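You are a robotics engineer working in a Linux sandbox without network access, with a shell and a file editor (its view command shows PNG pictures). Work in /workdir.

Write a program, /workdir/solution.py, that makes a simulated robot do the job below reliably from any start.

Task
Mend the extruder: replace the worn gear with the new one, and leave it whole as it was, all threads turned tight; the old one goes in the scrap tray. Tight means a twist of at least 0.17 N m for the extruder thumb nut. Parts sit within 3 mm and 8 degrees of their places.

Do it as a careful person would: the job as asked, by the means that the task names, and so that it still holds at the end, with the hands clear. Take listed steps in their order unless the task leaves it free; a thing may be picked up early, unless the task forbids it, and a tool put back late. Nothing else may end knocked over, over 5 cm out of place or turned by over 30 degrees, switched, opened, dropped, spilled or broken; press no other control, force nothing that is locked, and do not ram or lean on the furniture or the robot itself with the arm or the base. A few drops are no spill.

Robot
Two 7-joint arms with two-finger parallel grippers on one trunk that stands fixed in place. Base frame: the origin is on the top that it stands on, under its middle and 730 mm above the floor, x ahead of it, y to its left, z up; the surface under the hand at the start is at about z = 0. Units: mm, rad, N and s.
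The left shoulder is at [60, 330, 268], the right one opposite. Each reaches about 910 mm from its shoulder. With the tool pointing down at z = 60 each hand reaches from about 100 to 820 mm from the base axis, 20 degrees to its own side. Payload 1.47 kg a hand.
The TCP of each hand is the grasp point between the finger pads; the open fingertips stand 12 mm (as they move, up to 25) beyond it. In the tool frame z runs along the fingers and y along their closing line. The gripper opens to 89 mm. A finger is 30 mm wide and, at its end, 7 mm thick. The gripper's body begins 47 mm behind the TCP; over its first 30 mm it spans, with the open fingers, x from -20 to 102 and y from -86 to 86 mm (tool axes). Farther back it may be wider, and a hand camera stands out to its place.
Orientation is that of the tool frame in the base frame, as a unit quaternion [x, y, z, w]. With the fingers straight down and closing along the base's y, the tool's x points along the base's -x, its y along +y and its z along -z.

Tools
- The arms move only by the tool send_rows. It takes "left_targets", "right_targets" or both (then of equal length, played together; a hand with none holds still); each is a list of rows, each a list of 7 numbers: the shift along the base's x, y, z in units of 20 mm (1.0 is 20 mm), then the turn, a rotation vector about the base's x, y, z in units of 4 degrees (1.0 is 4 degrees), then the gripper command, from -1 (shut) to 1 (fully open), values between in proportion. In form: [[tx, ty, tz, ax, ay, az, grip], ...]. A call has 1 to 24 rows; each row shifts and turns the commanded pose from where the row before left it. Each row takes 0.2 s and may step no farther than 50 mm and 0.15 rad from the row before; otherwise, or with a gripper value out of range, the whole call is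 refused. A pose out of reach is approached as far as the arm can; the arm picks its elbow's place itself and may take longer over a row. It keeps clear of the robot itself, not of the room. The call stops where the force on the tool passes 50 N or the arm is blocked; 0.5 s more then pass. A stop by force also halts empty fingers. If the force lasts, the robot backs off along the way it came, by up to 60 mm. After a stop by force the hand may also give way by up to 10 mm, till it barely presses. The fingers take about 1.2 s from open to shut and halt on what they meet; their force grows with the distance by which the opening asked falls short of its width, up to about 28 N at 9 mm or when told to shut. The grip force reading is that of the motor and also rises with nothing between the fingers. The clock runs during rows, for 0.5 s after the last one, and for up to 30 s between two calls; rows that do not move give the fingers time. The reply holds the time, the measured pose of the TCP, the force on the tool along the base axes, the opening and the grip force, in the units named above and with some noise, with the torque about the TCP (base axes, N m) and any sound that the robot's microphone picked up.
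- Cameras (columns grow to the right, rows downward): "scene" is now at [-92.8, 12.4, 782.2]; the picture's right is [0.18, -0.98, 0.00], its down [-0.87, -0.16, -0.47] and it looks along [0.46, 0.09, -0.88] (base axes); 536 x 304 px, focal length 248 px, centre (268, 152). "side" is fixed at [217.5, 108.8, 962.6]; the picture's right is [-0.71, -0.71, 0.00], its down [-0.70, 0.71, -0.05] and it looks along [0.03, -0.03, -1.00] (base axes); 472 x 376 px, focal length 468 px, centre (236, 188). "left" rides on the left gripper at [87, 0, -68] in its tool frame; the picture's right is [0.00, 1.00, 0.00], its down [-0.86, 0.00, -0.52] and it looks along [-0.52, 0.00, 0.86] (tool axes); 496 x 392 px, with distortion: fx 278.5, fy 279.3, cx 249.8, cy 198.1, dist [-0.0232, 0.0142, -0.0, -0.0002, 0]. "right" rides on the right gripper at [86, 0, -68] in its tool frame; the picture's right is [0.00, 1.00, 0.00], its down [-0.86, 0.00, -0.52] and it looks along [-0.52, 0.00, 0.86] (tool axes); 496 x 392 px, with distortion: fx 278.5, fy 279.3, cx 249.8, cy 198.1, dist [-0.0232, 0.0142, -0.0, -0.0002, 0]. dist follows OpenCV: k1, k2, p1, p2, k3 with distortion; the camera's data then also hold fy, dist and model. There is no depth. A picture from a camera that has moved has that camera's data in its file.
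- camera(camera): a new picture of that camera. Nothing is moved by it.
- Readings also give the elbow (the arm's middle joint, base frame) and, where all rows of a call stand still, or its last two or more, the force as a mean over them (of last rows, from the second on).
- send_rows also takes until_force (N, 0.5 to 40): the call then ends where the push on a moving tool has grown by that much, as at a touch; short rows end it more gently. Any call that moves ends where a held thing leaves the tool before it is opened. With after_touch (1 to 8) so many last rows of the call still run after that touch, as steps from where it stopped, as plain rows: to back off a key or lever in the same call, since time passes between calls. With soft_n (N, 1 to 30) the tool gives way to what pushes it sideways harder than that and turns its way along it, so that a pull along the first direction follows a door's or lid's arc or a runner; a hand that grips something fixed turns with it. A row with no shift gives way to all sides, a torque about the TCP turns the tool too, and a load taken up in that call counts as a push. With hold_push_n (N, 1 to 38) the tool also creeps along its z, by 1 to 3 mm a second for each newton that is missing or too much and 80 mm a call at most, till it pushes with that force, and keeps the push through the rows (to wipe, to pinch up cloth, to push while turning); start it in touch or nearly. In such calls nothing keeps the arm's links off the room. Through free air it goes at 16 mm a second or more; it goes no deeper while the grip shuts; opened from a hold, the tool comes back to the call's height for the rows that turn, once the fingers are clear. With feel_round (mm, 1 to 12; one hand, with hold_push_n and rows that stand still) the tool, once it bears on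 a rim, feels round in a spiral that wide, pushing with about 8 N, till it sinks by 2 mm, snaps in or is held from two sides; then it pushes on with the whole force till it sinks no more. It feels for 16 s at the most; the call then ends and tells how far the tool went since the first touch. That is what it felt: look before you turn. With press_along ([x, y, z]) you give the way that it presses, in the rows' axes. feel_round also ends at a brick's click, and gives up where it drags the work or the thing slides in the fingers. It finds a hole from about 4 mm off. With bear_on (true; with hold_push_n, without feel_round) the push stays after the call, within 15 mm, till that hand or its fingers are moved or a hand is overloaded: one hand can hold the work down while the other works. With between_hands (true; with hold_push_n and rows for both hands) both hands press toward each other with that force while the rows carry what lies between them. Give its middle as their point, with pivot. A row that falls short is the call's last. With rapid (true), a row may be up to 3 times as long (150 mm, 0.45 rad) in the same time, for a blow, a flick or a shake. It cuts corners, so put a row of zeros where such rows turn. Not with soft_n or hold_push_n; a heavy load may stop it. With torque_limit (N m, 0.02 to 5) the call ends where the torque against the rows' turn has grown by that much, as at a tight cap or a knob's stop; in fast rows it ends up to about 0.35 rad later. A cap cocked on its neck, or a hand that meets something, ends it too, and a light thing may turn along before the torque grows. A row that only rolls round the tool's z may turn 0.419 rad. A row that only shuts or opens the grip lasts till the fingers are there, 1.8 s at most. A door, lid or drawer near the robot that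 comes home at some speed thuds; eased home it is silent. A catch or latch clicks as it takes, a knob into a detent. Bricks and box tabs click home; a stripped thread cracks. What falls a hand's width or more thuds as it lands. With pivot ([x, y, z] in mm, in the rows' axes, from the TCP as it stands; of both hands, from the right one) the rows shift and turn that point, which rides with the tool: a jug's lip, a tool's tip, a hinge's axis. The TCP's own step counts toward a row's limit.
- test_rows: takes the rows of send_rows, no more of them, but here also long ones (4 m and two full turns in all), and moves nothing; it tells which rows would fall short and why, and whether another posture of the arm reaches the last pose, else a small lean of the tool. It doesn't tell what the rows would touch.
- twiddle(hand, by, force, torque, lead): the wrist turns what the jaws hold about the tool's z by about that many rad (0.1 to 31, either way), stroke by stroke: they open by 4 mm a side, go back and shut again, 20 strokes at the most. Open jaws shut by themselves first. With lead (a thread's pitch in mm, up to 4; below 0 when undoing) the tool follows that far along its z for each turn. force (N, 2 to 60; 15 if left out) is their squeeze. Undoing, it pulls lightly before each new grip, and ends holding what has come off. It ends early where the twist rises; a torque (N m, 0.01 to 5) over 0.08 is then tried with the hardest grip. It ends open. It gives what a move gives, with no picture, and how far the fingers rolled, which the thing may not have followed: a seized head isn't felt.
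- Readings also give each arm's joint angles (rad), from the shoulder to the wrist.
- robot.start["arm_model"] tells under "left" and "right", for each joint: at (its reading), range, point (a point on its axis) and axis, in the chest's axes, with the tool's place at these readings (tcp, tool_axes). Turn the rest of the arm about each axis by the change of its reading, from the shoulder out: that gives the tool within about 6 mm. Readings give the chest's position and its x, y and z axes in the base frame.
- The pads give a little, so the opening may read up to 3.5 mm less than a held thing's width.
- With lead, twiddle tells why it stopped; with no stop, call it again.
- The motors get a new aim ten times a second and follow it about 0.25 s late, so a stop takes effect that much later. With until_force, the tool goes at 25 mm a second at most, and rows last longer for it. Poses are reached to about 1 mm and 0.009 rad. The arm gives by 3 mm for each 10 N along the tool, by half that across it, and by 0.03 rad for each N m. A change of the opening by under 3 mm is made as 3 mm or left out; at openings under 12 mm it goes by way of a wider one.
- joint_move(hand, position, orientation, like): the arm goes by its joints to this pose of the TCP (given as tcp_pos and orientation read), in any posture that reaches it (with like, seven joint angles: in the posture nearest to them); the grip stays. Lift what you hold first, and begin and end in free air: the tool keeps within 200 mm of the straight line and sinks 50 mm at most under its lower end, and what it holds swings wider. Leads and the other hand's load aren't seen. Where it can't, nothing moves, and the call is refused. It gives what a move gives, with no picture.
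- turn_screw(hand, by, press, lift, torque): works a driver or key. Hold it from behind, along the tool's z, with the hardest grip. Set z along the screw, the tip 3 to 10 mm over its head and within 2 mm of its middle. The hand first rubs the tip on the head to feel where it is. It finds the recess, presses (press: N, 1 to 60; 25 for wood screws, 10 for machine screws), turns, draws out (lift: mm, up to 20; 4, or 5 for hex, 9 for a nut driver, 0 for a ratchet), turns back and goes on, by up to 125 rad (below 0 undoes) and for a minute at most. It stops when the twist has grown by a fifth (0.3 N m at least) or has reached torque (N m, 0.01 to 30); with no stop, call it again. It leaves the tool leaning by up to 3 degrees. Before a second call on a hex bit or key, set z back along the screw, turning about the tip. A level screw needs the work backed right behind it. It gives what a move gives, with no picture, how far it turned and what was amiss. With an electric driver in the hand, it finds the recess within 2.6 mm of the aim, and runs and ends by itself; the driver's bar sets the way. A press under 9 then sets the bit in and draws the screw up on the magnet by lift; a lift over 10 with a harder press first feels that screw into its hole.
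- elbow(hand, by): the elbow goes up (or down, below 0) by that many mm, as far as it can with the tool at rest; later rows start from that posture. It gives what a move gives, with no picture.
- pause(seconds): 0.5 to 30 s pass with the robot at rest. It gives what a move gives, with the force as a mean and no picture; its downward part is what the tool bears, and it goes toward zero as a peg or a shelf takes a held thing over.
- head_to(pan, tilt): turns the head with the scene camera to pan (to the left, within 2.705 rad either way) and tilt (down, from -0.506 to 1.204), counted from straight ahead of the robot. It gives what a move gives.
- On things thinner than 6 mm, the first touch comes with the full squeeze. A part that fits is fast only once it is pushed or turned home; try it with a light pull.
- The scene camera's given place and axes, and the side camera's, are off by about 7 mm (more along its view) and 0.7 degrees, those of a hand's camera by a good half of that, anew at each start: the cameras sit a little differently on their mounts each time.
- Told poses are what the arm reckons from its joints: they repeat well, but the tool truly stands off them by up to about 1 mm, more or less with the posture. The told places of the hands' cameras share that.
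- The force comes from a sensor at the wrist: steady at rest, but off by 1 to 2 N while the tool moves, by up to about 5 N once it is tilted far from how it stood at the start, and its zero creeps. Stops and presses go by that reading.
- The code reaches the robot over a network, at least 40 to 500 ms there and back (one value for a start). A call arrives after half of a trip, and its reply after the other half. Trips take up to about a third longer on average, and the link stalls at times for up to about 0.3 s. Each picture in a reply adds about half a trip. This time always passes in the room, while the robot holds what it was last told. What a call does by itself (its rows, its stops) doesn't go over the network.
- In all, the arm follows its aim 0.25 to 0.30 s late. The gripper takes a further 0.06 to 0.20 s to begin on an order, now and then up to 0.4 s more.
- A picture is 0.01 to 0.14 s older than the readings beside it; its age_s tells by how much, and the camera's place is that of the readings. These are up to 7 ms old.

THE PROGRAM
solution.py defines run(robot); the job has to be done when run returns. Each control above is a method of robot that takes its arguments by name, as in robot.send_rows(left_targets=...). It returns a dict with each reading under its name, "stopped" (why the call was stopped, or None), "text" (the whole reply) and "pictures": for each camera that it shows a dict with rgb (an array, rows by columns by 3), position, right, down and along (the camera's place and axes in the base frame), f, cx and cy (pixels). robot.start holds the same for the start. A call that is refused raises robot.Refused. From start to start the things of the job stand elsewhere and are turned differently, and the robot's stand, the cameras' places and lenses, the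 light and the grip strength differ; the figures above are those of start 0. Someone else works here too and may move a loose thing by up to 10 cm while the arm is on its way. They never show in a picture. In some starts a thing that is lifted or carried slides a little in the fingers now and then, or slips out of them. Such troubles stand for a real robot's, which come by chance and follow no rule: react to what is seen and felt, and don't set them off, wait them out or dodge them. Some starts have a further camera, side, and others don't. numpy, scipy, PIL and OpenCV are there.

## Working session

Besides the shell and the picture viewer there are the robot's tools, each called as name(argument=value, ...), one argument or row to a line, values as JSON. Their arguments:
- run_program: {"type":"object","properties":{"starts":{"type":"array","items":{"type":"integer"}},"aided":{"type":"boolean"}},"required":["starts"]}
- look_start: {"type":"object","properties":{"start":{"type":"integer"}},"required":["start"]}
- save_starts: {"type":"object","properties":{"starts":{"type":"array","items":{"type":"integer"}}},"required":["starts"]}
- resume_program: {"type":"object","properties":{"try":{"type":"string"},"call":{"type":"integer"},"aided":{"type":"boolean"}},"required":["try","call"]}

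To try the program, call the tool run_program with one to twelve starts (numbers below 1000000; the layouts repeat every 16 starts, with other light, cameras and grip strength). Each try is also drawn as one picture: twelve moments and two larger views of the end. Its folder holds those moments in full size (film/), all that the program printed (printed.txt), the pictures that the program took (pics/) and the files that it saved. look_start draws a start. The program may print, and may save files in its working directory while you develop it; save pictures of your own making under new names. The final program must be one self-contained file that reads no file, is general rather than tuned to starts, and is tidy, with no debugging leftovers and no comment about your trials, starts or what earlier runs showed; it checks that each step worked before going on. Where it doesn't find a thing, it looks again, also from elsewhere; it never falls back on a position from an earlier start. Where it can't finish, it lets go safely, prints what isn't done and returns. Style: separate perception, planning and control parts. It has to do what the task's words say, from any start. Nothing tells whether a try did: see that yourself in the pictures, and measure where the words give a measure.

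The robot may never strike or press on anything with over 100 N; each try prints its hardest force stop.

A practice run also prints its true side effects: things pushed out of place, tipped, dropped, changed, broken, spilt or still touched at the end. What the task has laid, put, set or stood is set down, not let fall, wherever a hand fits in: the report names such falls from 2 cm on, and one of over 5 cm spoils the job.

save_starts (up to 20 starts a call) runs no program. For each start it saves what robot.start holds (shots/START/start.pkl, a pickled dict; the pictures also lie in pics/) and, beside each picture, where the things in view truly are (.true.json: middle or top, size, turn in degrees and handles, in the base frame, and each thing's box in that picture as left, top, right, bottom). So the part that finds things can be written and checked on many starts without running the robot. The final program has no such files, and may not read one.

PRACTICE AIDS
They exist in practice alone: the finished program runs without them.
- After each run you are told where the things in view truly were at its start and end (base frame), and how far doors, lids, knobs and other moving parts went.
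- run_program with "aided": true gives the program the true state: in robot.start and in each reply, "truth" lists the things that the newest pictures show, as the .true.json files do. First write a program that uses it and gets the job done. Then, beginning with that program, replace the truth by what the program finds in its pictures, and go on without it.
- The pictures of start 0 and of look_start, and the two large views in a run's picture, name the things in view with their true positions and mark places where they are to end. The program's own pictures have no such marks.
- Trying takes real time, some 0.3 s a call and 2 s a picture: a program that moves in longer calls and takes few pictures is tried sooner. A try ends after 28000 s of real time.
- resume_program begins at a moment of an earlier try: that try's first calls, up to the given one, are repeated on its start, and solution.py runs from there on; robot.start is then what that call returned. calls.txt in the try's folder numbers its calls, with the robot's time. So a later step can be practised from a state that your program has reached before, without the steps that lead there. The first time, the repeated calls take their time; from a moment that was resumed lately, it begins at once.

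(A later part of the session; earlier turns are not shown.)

View /workdir/runs/012_start31/film.png

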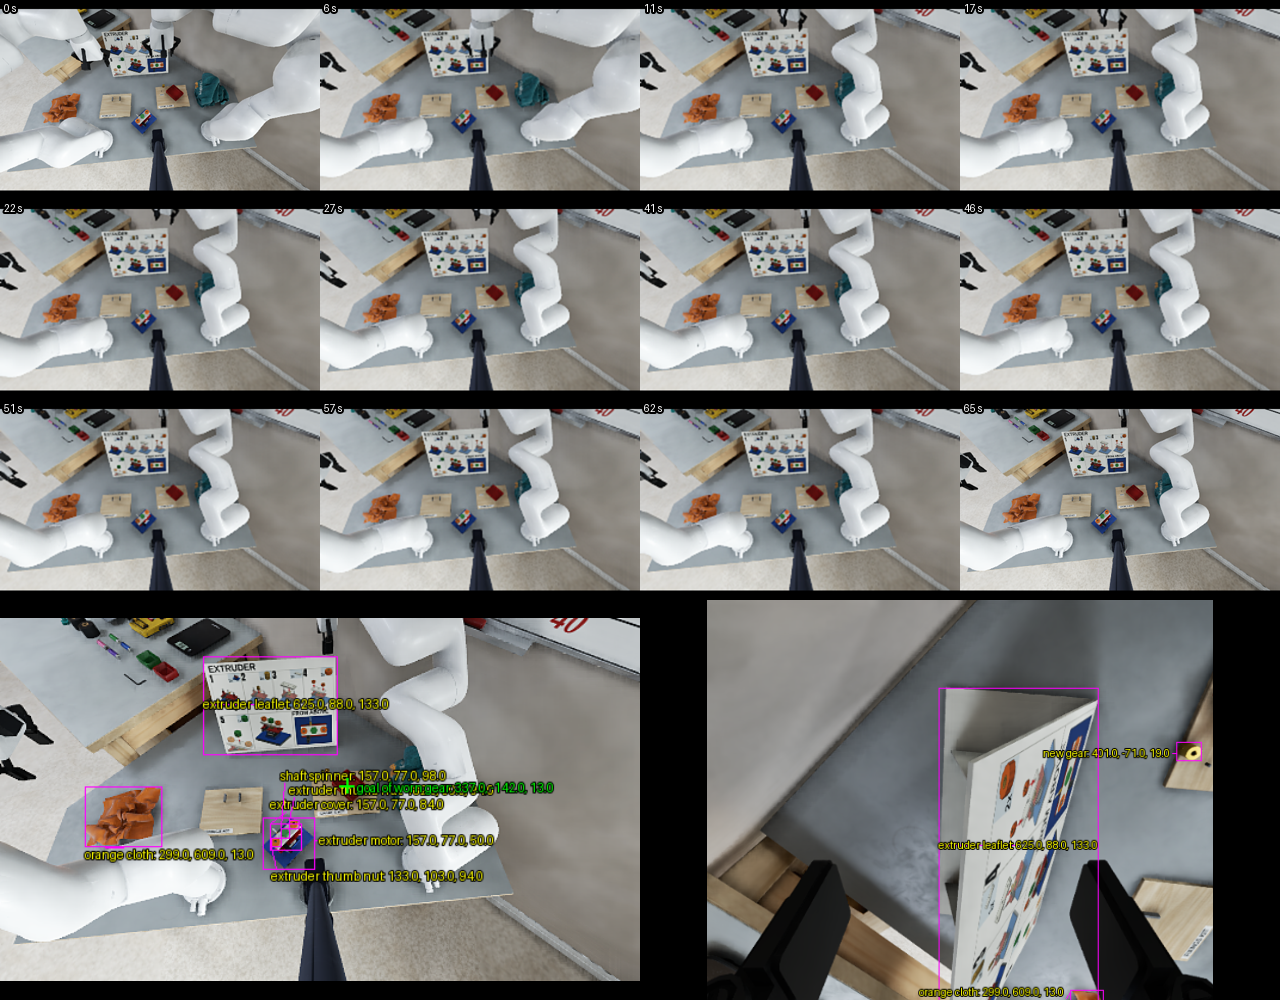

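```bash
cd /workdir; ls; wc -l src/*; cat build.sh
```

```text
build.sh
dev
m.png
m0.png
m1.png
m2.png
pics
runs
shots
solution.py
src
start0
   15 src/a_head.py
  249 src/b_geometry.py
  264 src/c_vision.py
  292 src/d_scene.py
  207 src/e_plan.py
  156 src/f_arm.py
  140 src/g_scout.py
  329 src/h_fitter.py
   37 src/i_job.py
 1689 total
#!/bin/bash
# usage: build.sh [extra dev files]   (no args: clean program)
cd /workdir
python3 - "$@" <<'P'
import glob,sys
parts=[open(f).read().rstrip('\n') for f in sorted(glob.glob('src/[a-z]_*.py'))+sys.argv[1:]]
s='\n\n\n'.join(parts)+'\n'
compile(s,'solution.py','exec'); open('solution.py','w').write(s); print(s.count('\n'),'lines')
P
```

```bash
cd /workdir; cat src/a_head.py src/b_geometry.py src/c_vision.py
```

```text
"""Replaces the extruder's worn gear with the new one.

The right hand takes off the spinner, the thumb nuts and the cover, puts the worn gear in the scrap
tray, fits the new gear and builds the extruder up again. The left hand holds the extruder down while
the spinner is pulled off. Lengths are in mm, forces in N, angles in degrees unless said otherwise.
"""
import re
from dataclasses import dataclass
from functools import cached_property, lru_cache, partial
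from itertools import chain

import cv2
import numpy as np
from scipy.spatial.transform import Rotation

# ======================================================================================
# Geometry: poses, and the shapes of the things and of the hand
# ======================================================================================

UP = np.array([0., 0., 1.])


def heading(angle):
    return np.array([np.cos(np.radians(angle)), np.sin(np.radians(angle)), 0.])


def bearing(vector):
    return float(np.degrees(np.arctan2(vector[1], vector[0])))


def wrap(angle, period=360.):
    return (angle + period / 2) % period - period / 2


def turn(axis, angle):
    return Rotation.from_rotvec(np.radians(angle) * np.asarray(axis, float)).as_matrix()


def unit(vectors):
    return vectors / np.maximum(np.linalg.norm(vectors, axis=-1, keepdims=True), 1e-9)


def apart(a, b):
    """Distance between two points as seen from above."""
    return float(np.hypot(a[0] - b[0], a[1] - b[1]))


class Pose:
    """A place and three axes (the columns of a rotation matrix)."""

    def __init__(self, place=(0., 0., 0.), axes=None):
        self.place = np.array(place, float)
        self.axes = np.eye(3) if axes is None else np.array(axes, float)

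    def __matmul__(self, other):
        return Pose(self.outer(other.place), self.axes @ other.axes)

    def inverse(self):
        return Pose(-self.place @ self.axes, self.axes.T)

    def outer(self, points):
        return np.asarray(points, float) @ self.axes.T + self.place

    def inner(self, points):
        return (np.asarray(points, float) - self.place) @ self.axes

    def shifted(self, by):
        return Pose(self.place + by, self.axes)

    def raised(self, by):
        return self.shifted(by * UP)

    def at_height(self, z):
        return self.raised(z - self.place[2])

    def spun(self, angle):
        """Turned about its own z."""
        return Pose(self.place, self.axes @ turn(UP, angle))

    def nudged(self, step):
        """Shifted by step[:3] and turned by step[3:], both in its own axes."""
        return self @ Pose(step[:3], Rotation.from_rotvec(step[3:], degrees=True).as_matrix())

    def differs(self, other):
        """By how much, as the distance plus the angle between the two."""
        angle = np.degrees(Rotation.from_matrix(self.axes.T @ other.axes).magnitude())
        return float(np.linalg.norm(self.place - other.place) + angle)

    @property
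    def yaw(self):
        return bearing(self.axes[:, 0])

    @property
    def tilt(self):
        return float(np.degrees(np.arccos(np.clip(self.axes[2, 2], -1., 1.))))


def upright(place, yaw=0.):
    return Pose(place, turn(UP, yaw))


def rectangle(length, width):
    corners = np.array([[1, -1], [1, 1], [-1, 1], [-1, -1], [1, -1]]) * [length / 2, width / 2]
    sides = [np.linspace(a, b, int(np.linalg.norm(b - a) / 2.5) + 1, endpoint=False)
             for a, b in zip(corners, corners[1:])]
    return np.vstack(sides)


def circle(radius, lobes=0, depth=0., count=48):
    angles = np.linspace(0., 2 * np.pi, count, endpoint=False)
    radii = radius - depth * np.abs(np.sin(lobes * angles / 2)) ** 1.2
    return radii[:, None] * np.c_[np.cos(angles), np.sin(angles)]


class Prism:
    """An outline drawn out along z. With a colour, its contour is looked for in pictures."""

    def __init__(self, outline, bottom, top, colour=None, at=(0., 0.)):
        self.outline = outline + at
        self.bottom, self.top, self.colour = bottom, top, colour
        along = unit(np.roll(self.outline, -1, 0) - self.outline)
        self.middles = (np.roll(self.outline, -1, 0) + self.outline) / 2
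        self.tangents = np.c_[along, np.zeros(len(along))]
        self.normals = np.cross(self.tangents, UP)
        hull = cv2.approxPolyDP(cv2.convexHull(self.outline.astype(np.float32)), 0.25, True)[:, 0]
        sides = unit(np.cross(np.c_[np.roll(hull, -1, 0) - hull, np.zeros(len(hull))], UP))
        self.corners = np.array([[x, y, z] for x, y in hull for z in (bottom, top)])
        self.middle = (self.corners.min(0) + self.corners.max(0)) / 2
        self.radius = np.linalg.norm(self.corners - self.middle, axis=1).max()
        self.planes = np.vstack([sides, UP, -UP])
        self.offsets = np.r_[(sides[:, :2] * hull).sum(1), top, -bottom]

    def distance(self, points):
        """How far the points lie outside; a little too low off the edges."""
        return (points @ self.planes.T - self.offsets).max(-1)

    def hides(self, points, eye, margin):
        """Which of the points have the prism, grown by the margin, between them and the eye."""
        outside = points @ self.planes.T - self.offsets - margin
        change = (eye - points) @ self.planes.T
        crossing = -outside / np.where(np.abs(change) < 1e-9, 1e-9, change)
        enters = np.where(change < 0, crossing, 0.).max(1).clip(0., None)
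        leaves = np.where(change >= 0, crossing, 1.).min(1).clip(None, 1.)
        return enters < leaves

    def contour(self, eye):
        """Points, tangents and outward directions of the contour that the eye sees."""
        facing = ((eye[:2] - self.middles) * self.normals[:, :2]).sum(1) > 0
        points, tangents, outward = [], [], []
        for z, normal in ((self.top, UP), (self.bottom, -UP)):
            rim = facing != ((eye[2] - z) * normal[2] > 0)
            points.append(np.c_[self.middles[rim], np.full(rim.sum(), z)])
            tangents.append(self.tangents[rim])
            outward.append(unit(self.normals[rim] + normal))
        heights = np.arange(self.bottom + 1., self.top - 0.5, 1.5)
        ahead, sight = self.outline.mean(0) - eye[:2], self.outline - eye[:2]
        angles = np.arctan2(sight @ [-ahead[1], ahead[0]], sight @ ahead)
        if np.ptp(angles) < 2.:
            for i, side in ((angles.argmax(), 1.), (angles.argmin(), -1.)):
                points.append(np.c_[np.tile(self.outline[i], (len(heights), 1)), heights])
                tangents.append(np.tile(UP, (len(heights), 1)))
                outward.append(np.tile(side * unit(np.cross(UP, [*sight[i], 0.])), (len(heights), 1)))
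        points, tangents, outward = map(np.vstack, (points, tangents, outward))
        clear = ~self.hides(points + 1.6 * outward, eye, -0.2)
        return points[clear], tangents[clear], outward[clear]


class Hole:
    """The mouth of a bore in a face that looks up (side 1) or down (side -1)."""
    colour = 'dark'

    def __init__(self, radius, z, side=1, at=(0., 0.)):
        self.ring = Prism(circle(radius, count=24), z, z, at=at)
        self.z, self.side = z, side

    def hides(self, points, eye, margin):
        return np.zeros(len(points), bool)

    def contour(self, eye):
        points = np.c_[self.ring.middles, np.full(len(self.ring.middles), self.z)]
        open_to_view = unit(eye - points)[:, 2] * self.side > 0.35
        return points[open_to_view], self.ring.tangents[open_to_view], self.ring.normals[open_to_view]


@dataclass(frozen=True, eq=False)
class Shape:
    """A loose thing about its middle; it looks the same again after a turn by period about its z."""
    colour: str
    length: float
    width: float
    height: float
    period: float
    pieces: list

    @cached_property
    def body(self):
        return Prism(self.pieces[0].outline, -self.height / 2, self.height / 2)


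STUDS = (36., -36.)
SPINNER = Shape('green', 25., 25., 15., 60., [Prism(circle(13., 6, 1.8), -7.5, 7.5, 'green'), Hole(2.6, -7.5, -1)])
NUT = Shape('orange', 25., 25., 13., 30.,
            [Prism(circle(12.5, 12, 0.9, 72), -3.6, 6.4, 'orange'), Hole(3., 6.4), Hole(3., -6.5, -1)])
COVER = Shape('white', 92., 34., 8., 180., [Prism(rectangle(92., 34.2), -4., 4., 'white')]
              + [Hole(3.3, 4., at=(x, 0.)) for x in (0., *STUDS)])
NEW_GEAR = Shape('brass', 18., 18., 20., 0.,
                 [Prism(circle(9.), -2., 10., 'brass'), Prism(circle(8.5), -9.8, -2., 'brass'),
                  Hole(2.6, 10.), Hole(2.6, -10., -1)])
WORN_GEAR = Shape('dark', 18., 18., 20., 0., [Prism(circle(9.), -10., 10., 'dark')])
TRAY = Shape('red', 100., 80., 22., 180., [Prism(rectangle(100., 80.), -11., 11., 'red')])
TRAY_FLOOR = -7.
TRAY_WALLS = [Prism(rectangle(100., 80.), -11., TRAY_FLOOR),
              *[Prism(rectangle(100., 3.), -11., 11., at=(0., y)) for y in (38.5, -38.5)],
              *[Prism(rectangle(3., 80.), -11., 11., at=(x, 0.)) for x in (48.5, -48.5)]]

SHAFT_TOP = 99.
THREAD, PITCH = 6., 1.
FOOT = Prism(rectangle(130., 100.), 0., 12.)
BASE = Prism(rectangle(130.2, 100.2), 11., 12., 'blue')
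LEVER_KNOB = np.array([-17., -39., 76.])
EXTRUDER = [BASE,
            Prism(rectangle(90.5, 44.4), 53.7, 57.7, 'red'),
            Prism(rectangle(52., 52.), 12., 24.),
            Prism(rectangle(43., 43.), 24., 54.),
            Prism(rectangle(14., 68.), 58., 64., at=(-17., -14.)),
            Prism(rectangle(12., 16.), 58., 76., at=LEVER_KNOB[:2]),
            Prism(rectangle(6., 30.), 61., 68., at=(-7., 28.)),
            *[Prism(circle(3.), 58., SHAFT_TOP, at=(x, 0.)) for x in (0., *STUDS)],
            *[Prism(circle(5.5), 58., 80., at=(x, 0.)) for x in STUDS]]


def mounted(pieces, pose=None):
    return [(piece, pose or Pose()) for piece in pieces]


def tip_reach(opening):
    """How far the fingertips stand beyond the TCP."""
    return float(np.interp(opening, (0., 18., 25., 34., 45., 60., 89.), (24.6, 25.3, 25.3, 24.7, 23.5, 21., 12.3)))


def hand_pose(place, yaw, lean=0.):
    """Fingers down, camera opposite to the heading yaw; leaning towards that heading lifts the camera."""
    return Pose(place, turn(UP, yaw) @ turn((0., 1., 0.), 180. + lean))


def hand_yaw(tool):
    return bearing(tool.axes[:, 1]) - 90.


@lru_cache
def finger_pieces(opening):
    """Both fingers with their links, in the tool's axes."""
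    tip = tip_reach(opening)
    steps = ((7.5, -18., 0.), (13., -45., -17.), (27., -60., -41.), (45., -75., -55.))
    return [Prism(rectangle(29., thickness), tip + back, tip + front, at=(0., side * (opening + thickness) / 2))
            for side in (1., -1.) for thickness, back, front in steps]


@lru_cache
def hand_pieces(opening):
    """The whole hand, in the tool's axes."""
    body = Prism(rectangle(44., min(opening + 100., 172.)), -77., -47.)
    camera = Prism(rectangle(104., 60.), -100., -47., at=(52., 0.))
    return [*finger_pieces(opening), body, camera, Prism(circle(50.), -260., -77.)]
# ======================================================================================
# Perception: pictures, and the fitting of shapes to them
# ======================================================================================

CELL = 2.
GRID = np.stack(np.broadcast_arrays(np.arange(20., 680., CELL)[:, None], np.arange(-420., 520., CELL), 0.), -1)
COLOUR_LEVEL = {'blue': 0.16, 'green': 0.14, 'red': 0.3, 'orange': 0.3, 'brass': 0.42}
PATCH_LEVELS = {'blue': (0.14, 0.22), 'green': (0.12, 0.2), 'red': (0.27, 0.42), 'orange': (0.42, 0.56),
                'brass': (0.4, 0.58), 'white': (2.55, 2.75), 'dark': (-2.4, -2.2)}


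def ramp(values, low, high):
    return np.clip((values - low) / (high - low), 0., 1.)


def balanced(rgb):
    """The picture, smoothed a little, with its greys made neutral and of a fixed brightness."""
    image = cv2.GaussianBlur(rgb.astype(np.float32), (0, 0), 0.6)
    pixels = image[::4, ::4].reshape(-1, 3)
    high, low = pixels.max(1), pixels.min(1)
    greys = pixels[(high - low < 0.2 * high) & (high > 70) & (high < 245)]
    if len(greys) < 100:
        return image
    cast = np.median(greys / greys.mean(1, keepdims=True), 0)
    return (image / cast * 160. / np.clip(np.median(greys), 110., 200.)).astype(np.float32)


def colour_score(image, colour):
    """How much each pixel is of that colour, from 0 to about 1."""
    r, g, b = np.moveaxis(image, -1, 0)
    if colour == 'blue':
        return ((b - np.maximum(r, g)) / (b + 20.)).clip(0.)
    if colour == 'green':
        return ((g - np.maximum(r, b)) / (g + 20.)).clip(0.)
    if colour == 'white':
        return np.log(np.minimum(np.minimum(r, g), b) + 20.) / 2
    if colour == 'dark':
        return -np.log(np.maximum(np.maximum(r, g), b) + 20.) / 2
    strength = ((r - b) / (r + 15.)).clip(0.)
    hue = (g - b) / np.maximum(r - b, 1.)
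    if colour == 'red':
        return strength * ramp(hue, 0.22, 0.12)
    if colour == 'orange':
        return strength * ramp(hue, 0.12, 0.24) * ramp(hue, 0.58, 0.48)
    return strength * ramp(hue, 0.44, 0.54) * ramp(hue, 1.1, 0.9)


def told_pose(picture):
    axes = Rotation.from_matrix(np.array([picture[key] for key in ('right', 'down', 'along')]).T)
    return Pose(picture['position'], axes.as_matrix())


class View:
    """One picture with its camera; for a hand's camera also the tool's pose and opening."""

    def __init__(self, picture, tool=None, opening=0., correction=None):
        self.image = balanced(picture['rgb'])
        self.told = told_pose(picture)
        self.camera = self.told @ (correction or Pose())
        self.focal = np.array([picture['f'], picture.get('fy', picture['f'])], float)
        self.centre = np.array([picture['cx'], picture['cy']], float)
        self.radial = np.array(picture.get('dist', (0., 0.))[:2], float)
        self.tool, self.opening = tool, round(opening * 2) / 2
        self.scores = {}

    def score(self, colour):
        if colour not in self.scores:
            self.scores[colour] = colour_score(self.image, colour).astype(np.float32)
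        return self.scores[colour]

    def bulge(self, flat):
        square = np.minimum((flat ** 2).sum(-1, keepdims=True), 2.)
        return 1. + self.radial[0] * square + self.radial[1] * square ** 2

    def project(self, points, camera=None):
        local = (camera or self.camera).inner(points)
        flat = local[..., :2] / np.maximum(local[..., 2:], 1.)
        return flat * self.bulge(flat) * self.focal + self.centre

    def on_level(self, pixels, z):
        """Where the rays through these pixels meet the height z."""
        seen = (np.asarray(pixels, float) - self.centre) / self.focal
        flat = seen / self.bulge(seen / self.bulge(seen))
        rays = np.concatenate([flat, np.ones_like(flat[..., :1])], -1) @ self.camera.axes.T
        return self.camera.place + rays * (z - self.camera.place[2]) / np.minimum(rays[..., 2:], -0.02)

    def shows(self, points, border=3.):
        """Which of the points lie in the picture and not behind a finger."""
        pixels = self.project(points)
        shown = ((pixels > border) & (pixels < np.array(self.image.shape[1::-1]) - 1 - border)).all(-1)
        if self.tool is not None:
            local, eye = self.tool.inner(points), self.tool.inner(self.camera.place)
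            for piece in finger_pieces(self.opening):
                shown &= ~piece.hides(local, eye, 1.)
        return shown

    def sample(self, plane, pixels):
        pixels = np.asarray(pixels, np.float32)
        return cv2.remap(plane, pixels[..., 0], pixels[..., 1], cv2.INTER_LINEAR, borderMode=cv2.BORDER_REPLICATE)

    def plan(self, plane, z, solids=()):
        """A picture plane redrawn on the grid at height z, and the cells that no finger or solid hides."""
        clear = np.ones(self.image.shape[:2], np.uint8)
        fingers = [] if self.tool is None else mounted(finger_pieces(self.opening), self.tool)
        for piece, pose in [*fingers, *solids]:
            corners = pose.outer(piece.corners)
            if self.camera.inner(corners)[:, 2].min() > 5.:
                cv2.fillConvexPoly(clear, cv2.convexHull(self.project(corners).astype(np.int32)), 0)
        clear = cv2.erode(clear, np.ones((7, 7), np.uint8), borderValue=0)
        pixels = self.project(GRID + z * UP)
        return self.sample(plane, pixels), self.sample(clear, pixels) > 0


def find_edges(view, colour, pixels, normals, reach):
    """Along each normal, the offset in pixels at which the colour ends; nan where it doesn't."""
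    steps = np.arange(-reach - 2., reach + 2.01, 0.5)
    line = pixels[:, None] + normals[:, None] * steps[:, None]
    score, rgb = view.sample(view.score(colour), line), view.sample(view.image, line)
    inside, drop = score[:, :-8], score[:, :-8] - score[:, 8:]
    slope = np.linalg.norm(rgb[:, 5:-3] - rgb[:, 3:-5], axis=2)
    if colour in COLOUR_LEVEL:
        plausible = (inside > COLOUR_LEVEL[colour]) & (drop > 0.25 * inside)
    else:
        plausible = drop > (0.02 if colour == 'white' else 0.12)
    strength = np.sqrt(slope * drop.clip(0.)) * plausible * np.exp(-0.5 * (steps[4:-4] / reach) ** 2)
    rows, best = np.arange(len(pixels)), strength.argmax(1)
    middle = best.clip(1, strength.shape[1] - 2)
    before, peak, after = (strength[rows, middle + k] for k in (-1, 0, 1))
    fine = 0.25 * (before - after) / np.minimum(before - 2 * peak + after, -1e-9)
    return np.where((peak > 0) & (best == middle), steps[4:-4][middle] + fine.clip(-0.25, 0.25), np.nan)


@dataclass
class Edges:
    """Points of a model's contour in one view, and where the picture has them."""
    view: View
    points: np.ndarray
    normals: np.ndarray
    found: np.ndarray
    colours: np.ndarray

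    def misses(self, pose, camera=None):
        return ((self.view.project(pose.outer(self.points), camera) - self.found) * self.normals).sum(1)


def trace(view, model, pose, reach, others=()):
    """Looks for the visible contour of a model, a list of (piece, pose), near where it should be."""
    eye = view.camera.place
    scene = [(piece, pose @ mount) for piece, mount in model] + list(others)
    gathered = [(np.zeros((0, 3)), np.zeros((0, 2)), np.zeros((0, 2)), np.zeros(0, str))]
    for piece, placed in scene[:len(model)]:
        if piece.colour is None:
            continue
        points, tangents, outward = piece.contour(placed.inner(eye))
        points, tangents, outward = placed.outer(points), tangents @ placed.axes.T, outward @ placed.axes.T
        clear = view.shows(points + 0.7 * outward, reach + 3.)
        for other, where in scene:
            if (other, where) != (piece, placed) and clear.any():
                touching = isinstance(piece, Hole) and np.allclose(where.place, placed.place)
                clear &= ~other.hides(where.inner(points), where.inner(eye), -0.3 if touching else 0.8)
        if not clear.any():
            continue
        points, tangents, outward = points[clear], tangents[clear], outward[clear]
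        pixels = view.project(points)
        normals = unit(view.project(points + 0.1 * tangents) - pixels)[:, ::-1] * [1., -1.]
        normals *= np.sign(((view.project(points + 0.1 * outward) - pixels) * normals).sum(1, keepdims=True) + 1e-9)
        offsets = find_edges(view, piece.colour, pixels, normals, reach)
        gathered.append((pose.inner(points), normals, pixels + normals * offsets[:, None],
                         np.full(len(points), piece.colour)))
    return Edges(view, *map(np.concatenate, zip(*gathered)))


@dataclass
class Fit:
    pose: Pose
    support: float
    count: int
    correction: Pose = None

    @property
    def good(self):
        return self.count >= 12 and self.support >= 0.6

    @property
    def merit(self):
        return self.count * (2 * self.support - 1)


def fit(views, model, pose, freedom, reaches=(6., 3., 2.), others=(), camera_freedom=(0.,) * 6):
    """Moves the model until its contour lies on the pictures' edges.

    freedom is how far the pose may be off, along and about its own axes; camera_freedom is the same
    for the camera on its mount. The support is the share of the contour that the pictures bear out.
    """
    spread = np.array([*freedom, *camera_freedom], float)
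    free = spread > 0
    start, mount = pose, views[0].told.inverse() @ views[0].camera
    correction, values = mount, np.zeros(free.sum())

    def unpack(values):
        step = np.zeros(12)
        step[free] = values * spread[free]
        return start.nudged(step[:6]), mount.nudged(step[6:])

    def misses(edges, pose, correction):
        return np.concatenate([e.misses(pose, e.view.told @ correction) for e in edges])

    def cost(values, edges, weights):
        return np.r_[weights * np.nan_to_num(misses(edges, *unpack(values))), 2. * values]

    for reach in reaches:
        edges = [trace(view, model, pose, reach, others) for view in views]
        for _ in range(3 if free.any() else 0):
            weights = np.nan_to_num(1. / np.hypot(1., misses(edges, pose, correction) / (0.25 * reach)))
            here = cost(values, edges, weights)
            slopes = np.array([cost(values + d, edges, weights) - here for d in 0.01 * np.eye(len(values))]) / 0.01
            values = values - np.linalg.solve(slopes @ slopes.T, slopes @ here)
            pose, correction = unpack(values)
        for view in views:
            view.camera = view.told @ correction
    off = np.abs(misses(edges, pose, correction))
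    return Fit(pose, float((off < 1.2).sum() / max(len(off), 1)), len(off), correction)


def scan(view, colour, z, length, width, allowed=True, solids=(), most=3):
    """The places at height z that look most like a patch of that colour and size, best first."""
    likeness = ramp(view.score(colour), *PATCH_LEVELS[colour])
    plan, seen = view.plan(likeness * (view.score('red') < 0.25) if colour == 'dark' else likeness, z, solids)
    plan = np.where(seen, plan, np.median(plan[seen]) if seen.any() else 0.).astype(np.float32)
    rim = 0.15 * width + 6.
    size = int((np.hypot(length, width) / 2 + rim) / CELL) + 2
    steps = np.arange(-size, size + 1) * CELL
    offsets = np.stack(np.broadcast_arrays(steps[:, None], steps, 0.), -1)
    yaws = np.arange(0., 180., 6.) if length > width else [0.]
    scores = []
    for yaw in yaws:
        beyond = (np.abs(offsets @ turn(UP, yaw))[..., :2] - [length / 2, width / 2]).max(-1)
        inside, around = beyond < 0, (beyond >= 0) & (beyond < rim)
        scores.append(cv2.filter2D(plan, -1, (inside / inside.sum() - around / around.sum()).astype(np.float32)))
    best, which = np.max(scores, 0) * allowed, np.argmax(scores, 0)
    found = []
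    while len(found) < most and best.max() > 0.17:
        cell = np.unravel_index(best.argmax(), best.shape)
        found.append(upright(GRID[cell] + z * UP, yaws[which[cell]]))
        best[np.linalg.norm(GRID - GRID[cell], axis=-1) < 0.9 * width] = 0.
    return found


def teeth_side(views, pose):
    """Which half of a gear shows the stripes of its teeth: 1 for +z, -1 for -z, 0 if unclear."""
    angles = np.radians(np.arange(-50., 50.1))
    window = np.cos(1.8 * angles) ** 2
    waves = np.exp(1j * np.array([[20.], [22.], [24.]]) * angles) * window / window.sum()
    energy = {1: 1e-6, -1: 1e-6}
    for view in views:
        around = angles + np.radians(bearing(pose.inner(view.camera.place)))
        for side in energy:
            heights = side * np.arange(2., 7.6, 0.5)[:, None]
            band = pose.outer(np.stack(np.broadcast_arrays(8.6 * np.cos(around), 8.6 * np.sin(around), heights), -1))
            if view.shows(band.reshape(-1, 3)).mean() < 0.98:
                return 0
            light = np.log(view.sample(view.image, view.project(band)).sum(-1) + 30.).mean(0)
            energy[side] += (np.abs(waves @ (light - np.polyval(np.polyfit(angles, light, 2), angles))) ** 2).mean()
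    return int(energy[1] > 5 * energy[-1]) - int(energy[-1] > 5 * energy[1])
```

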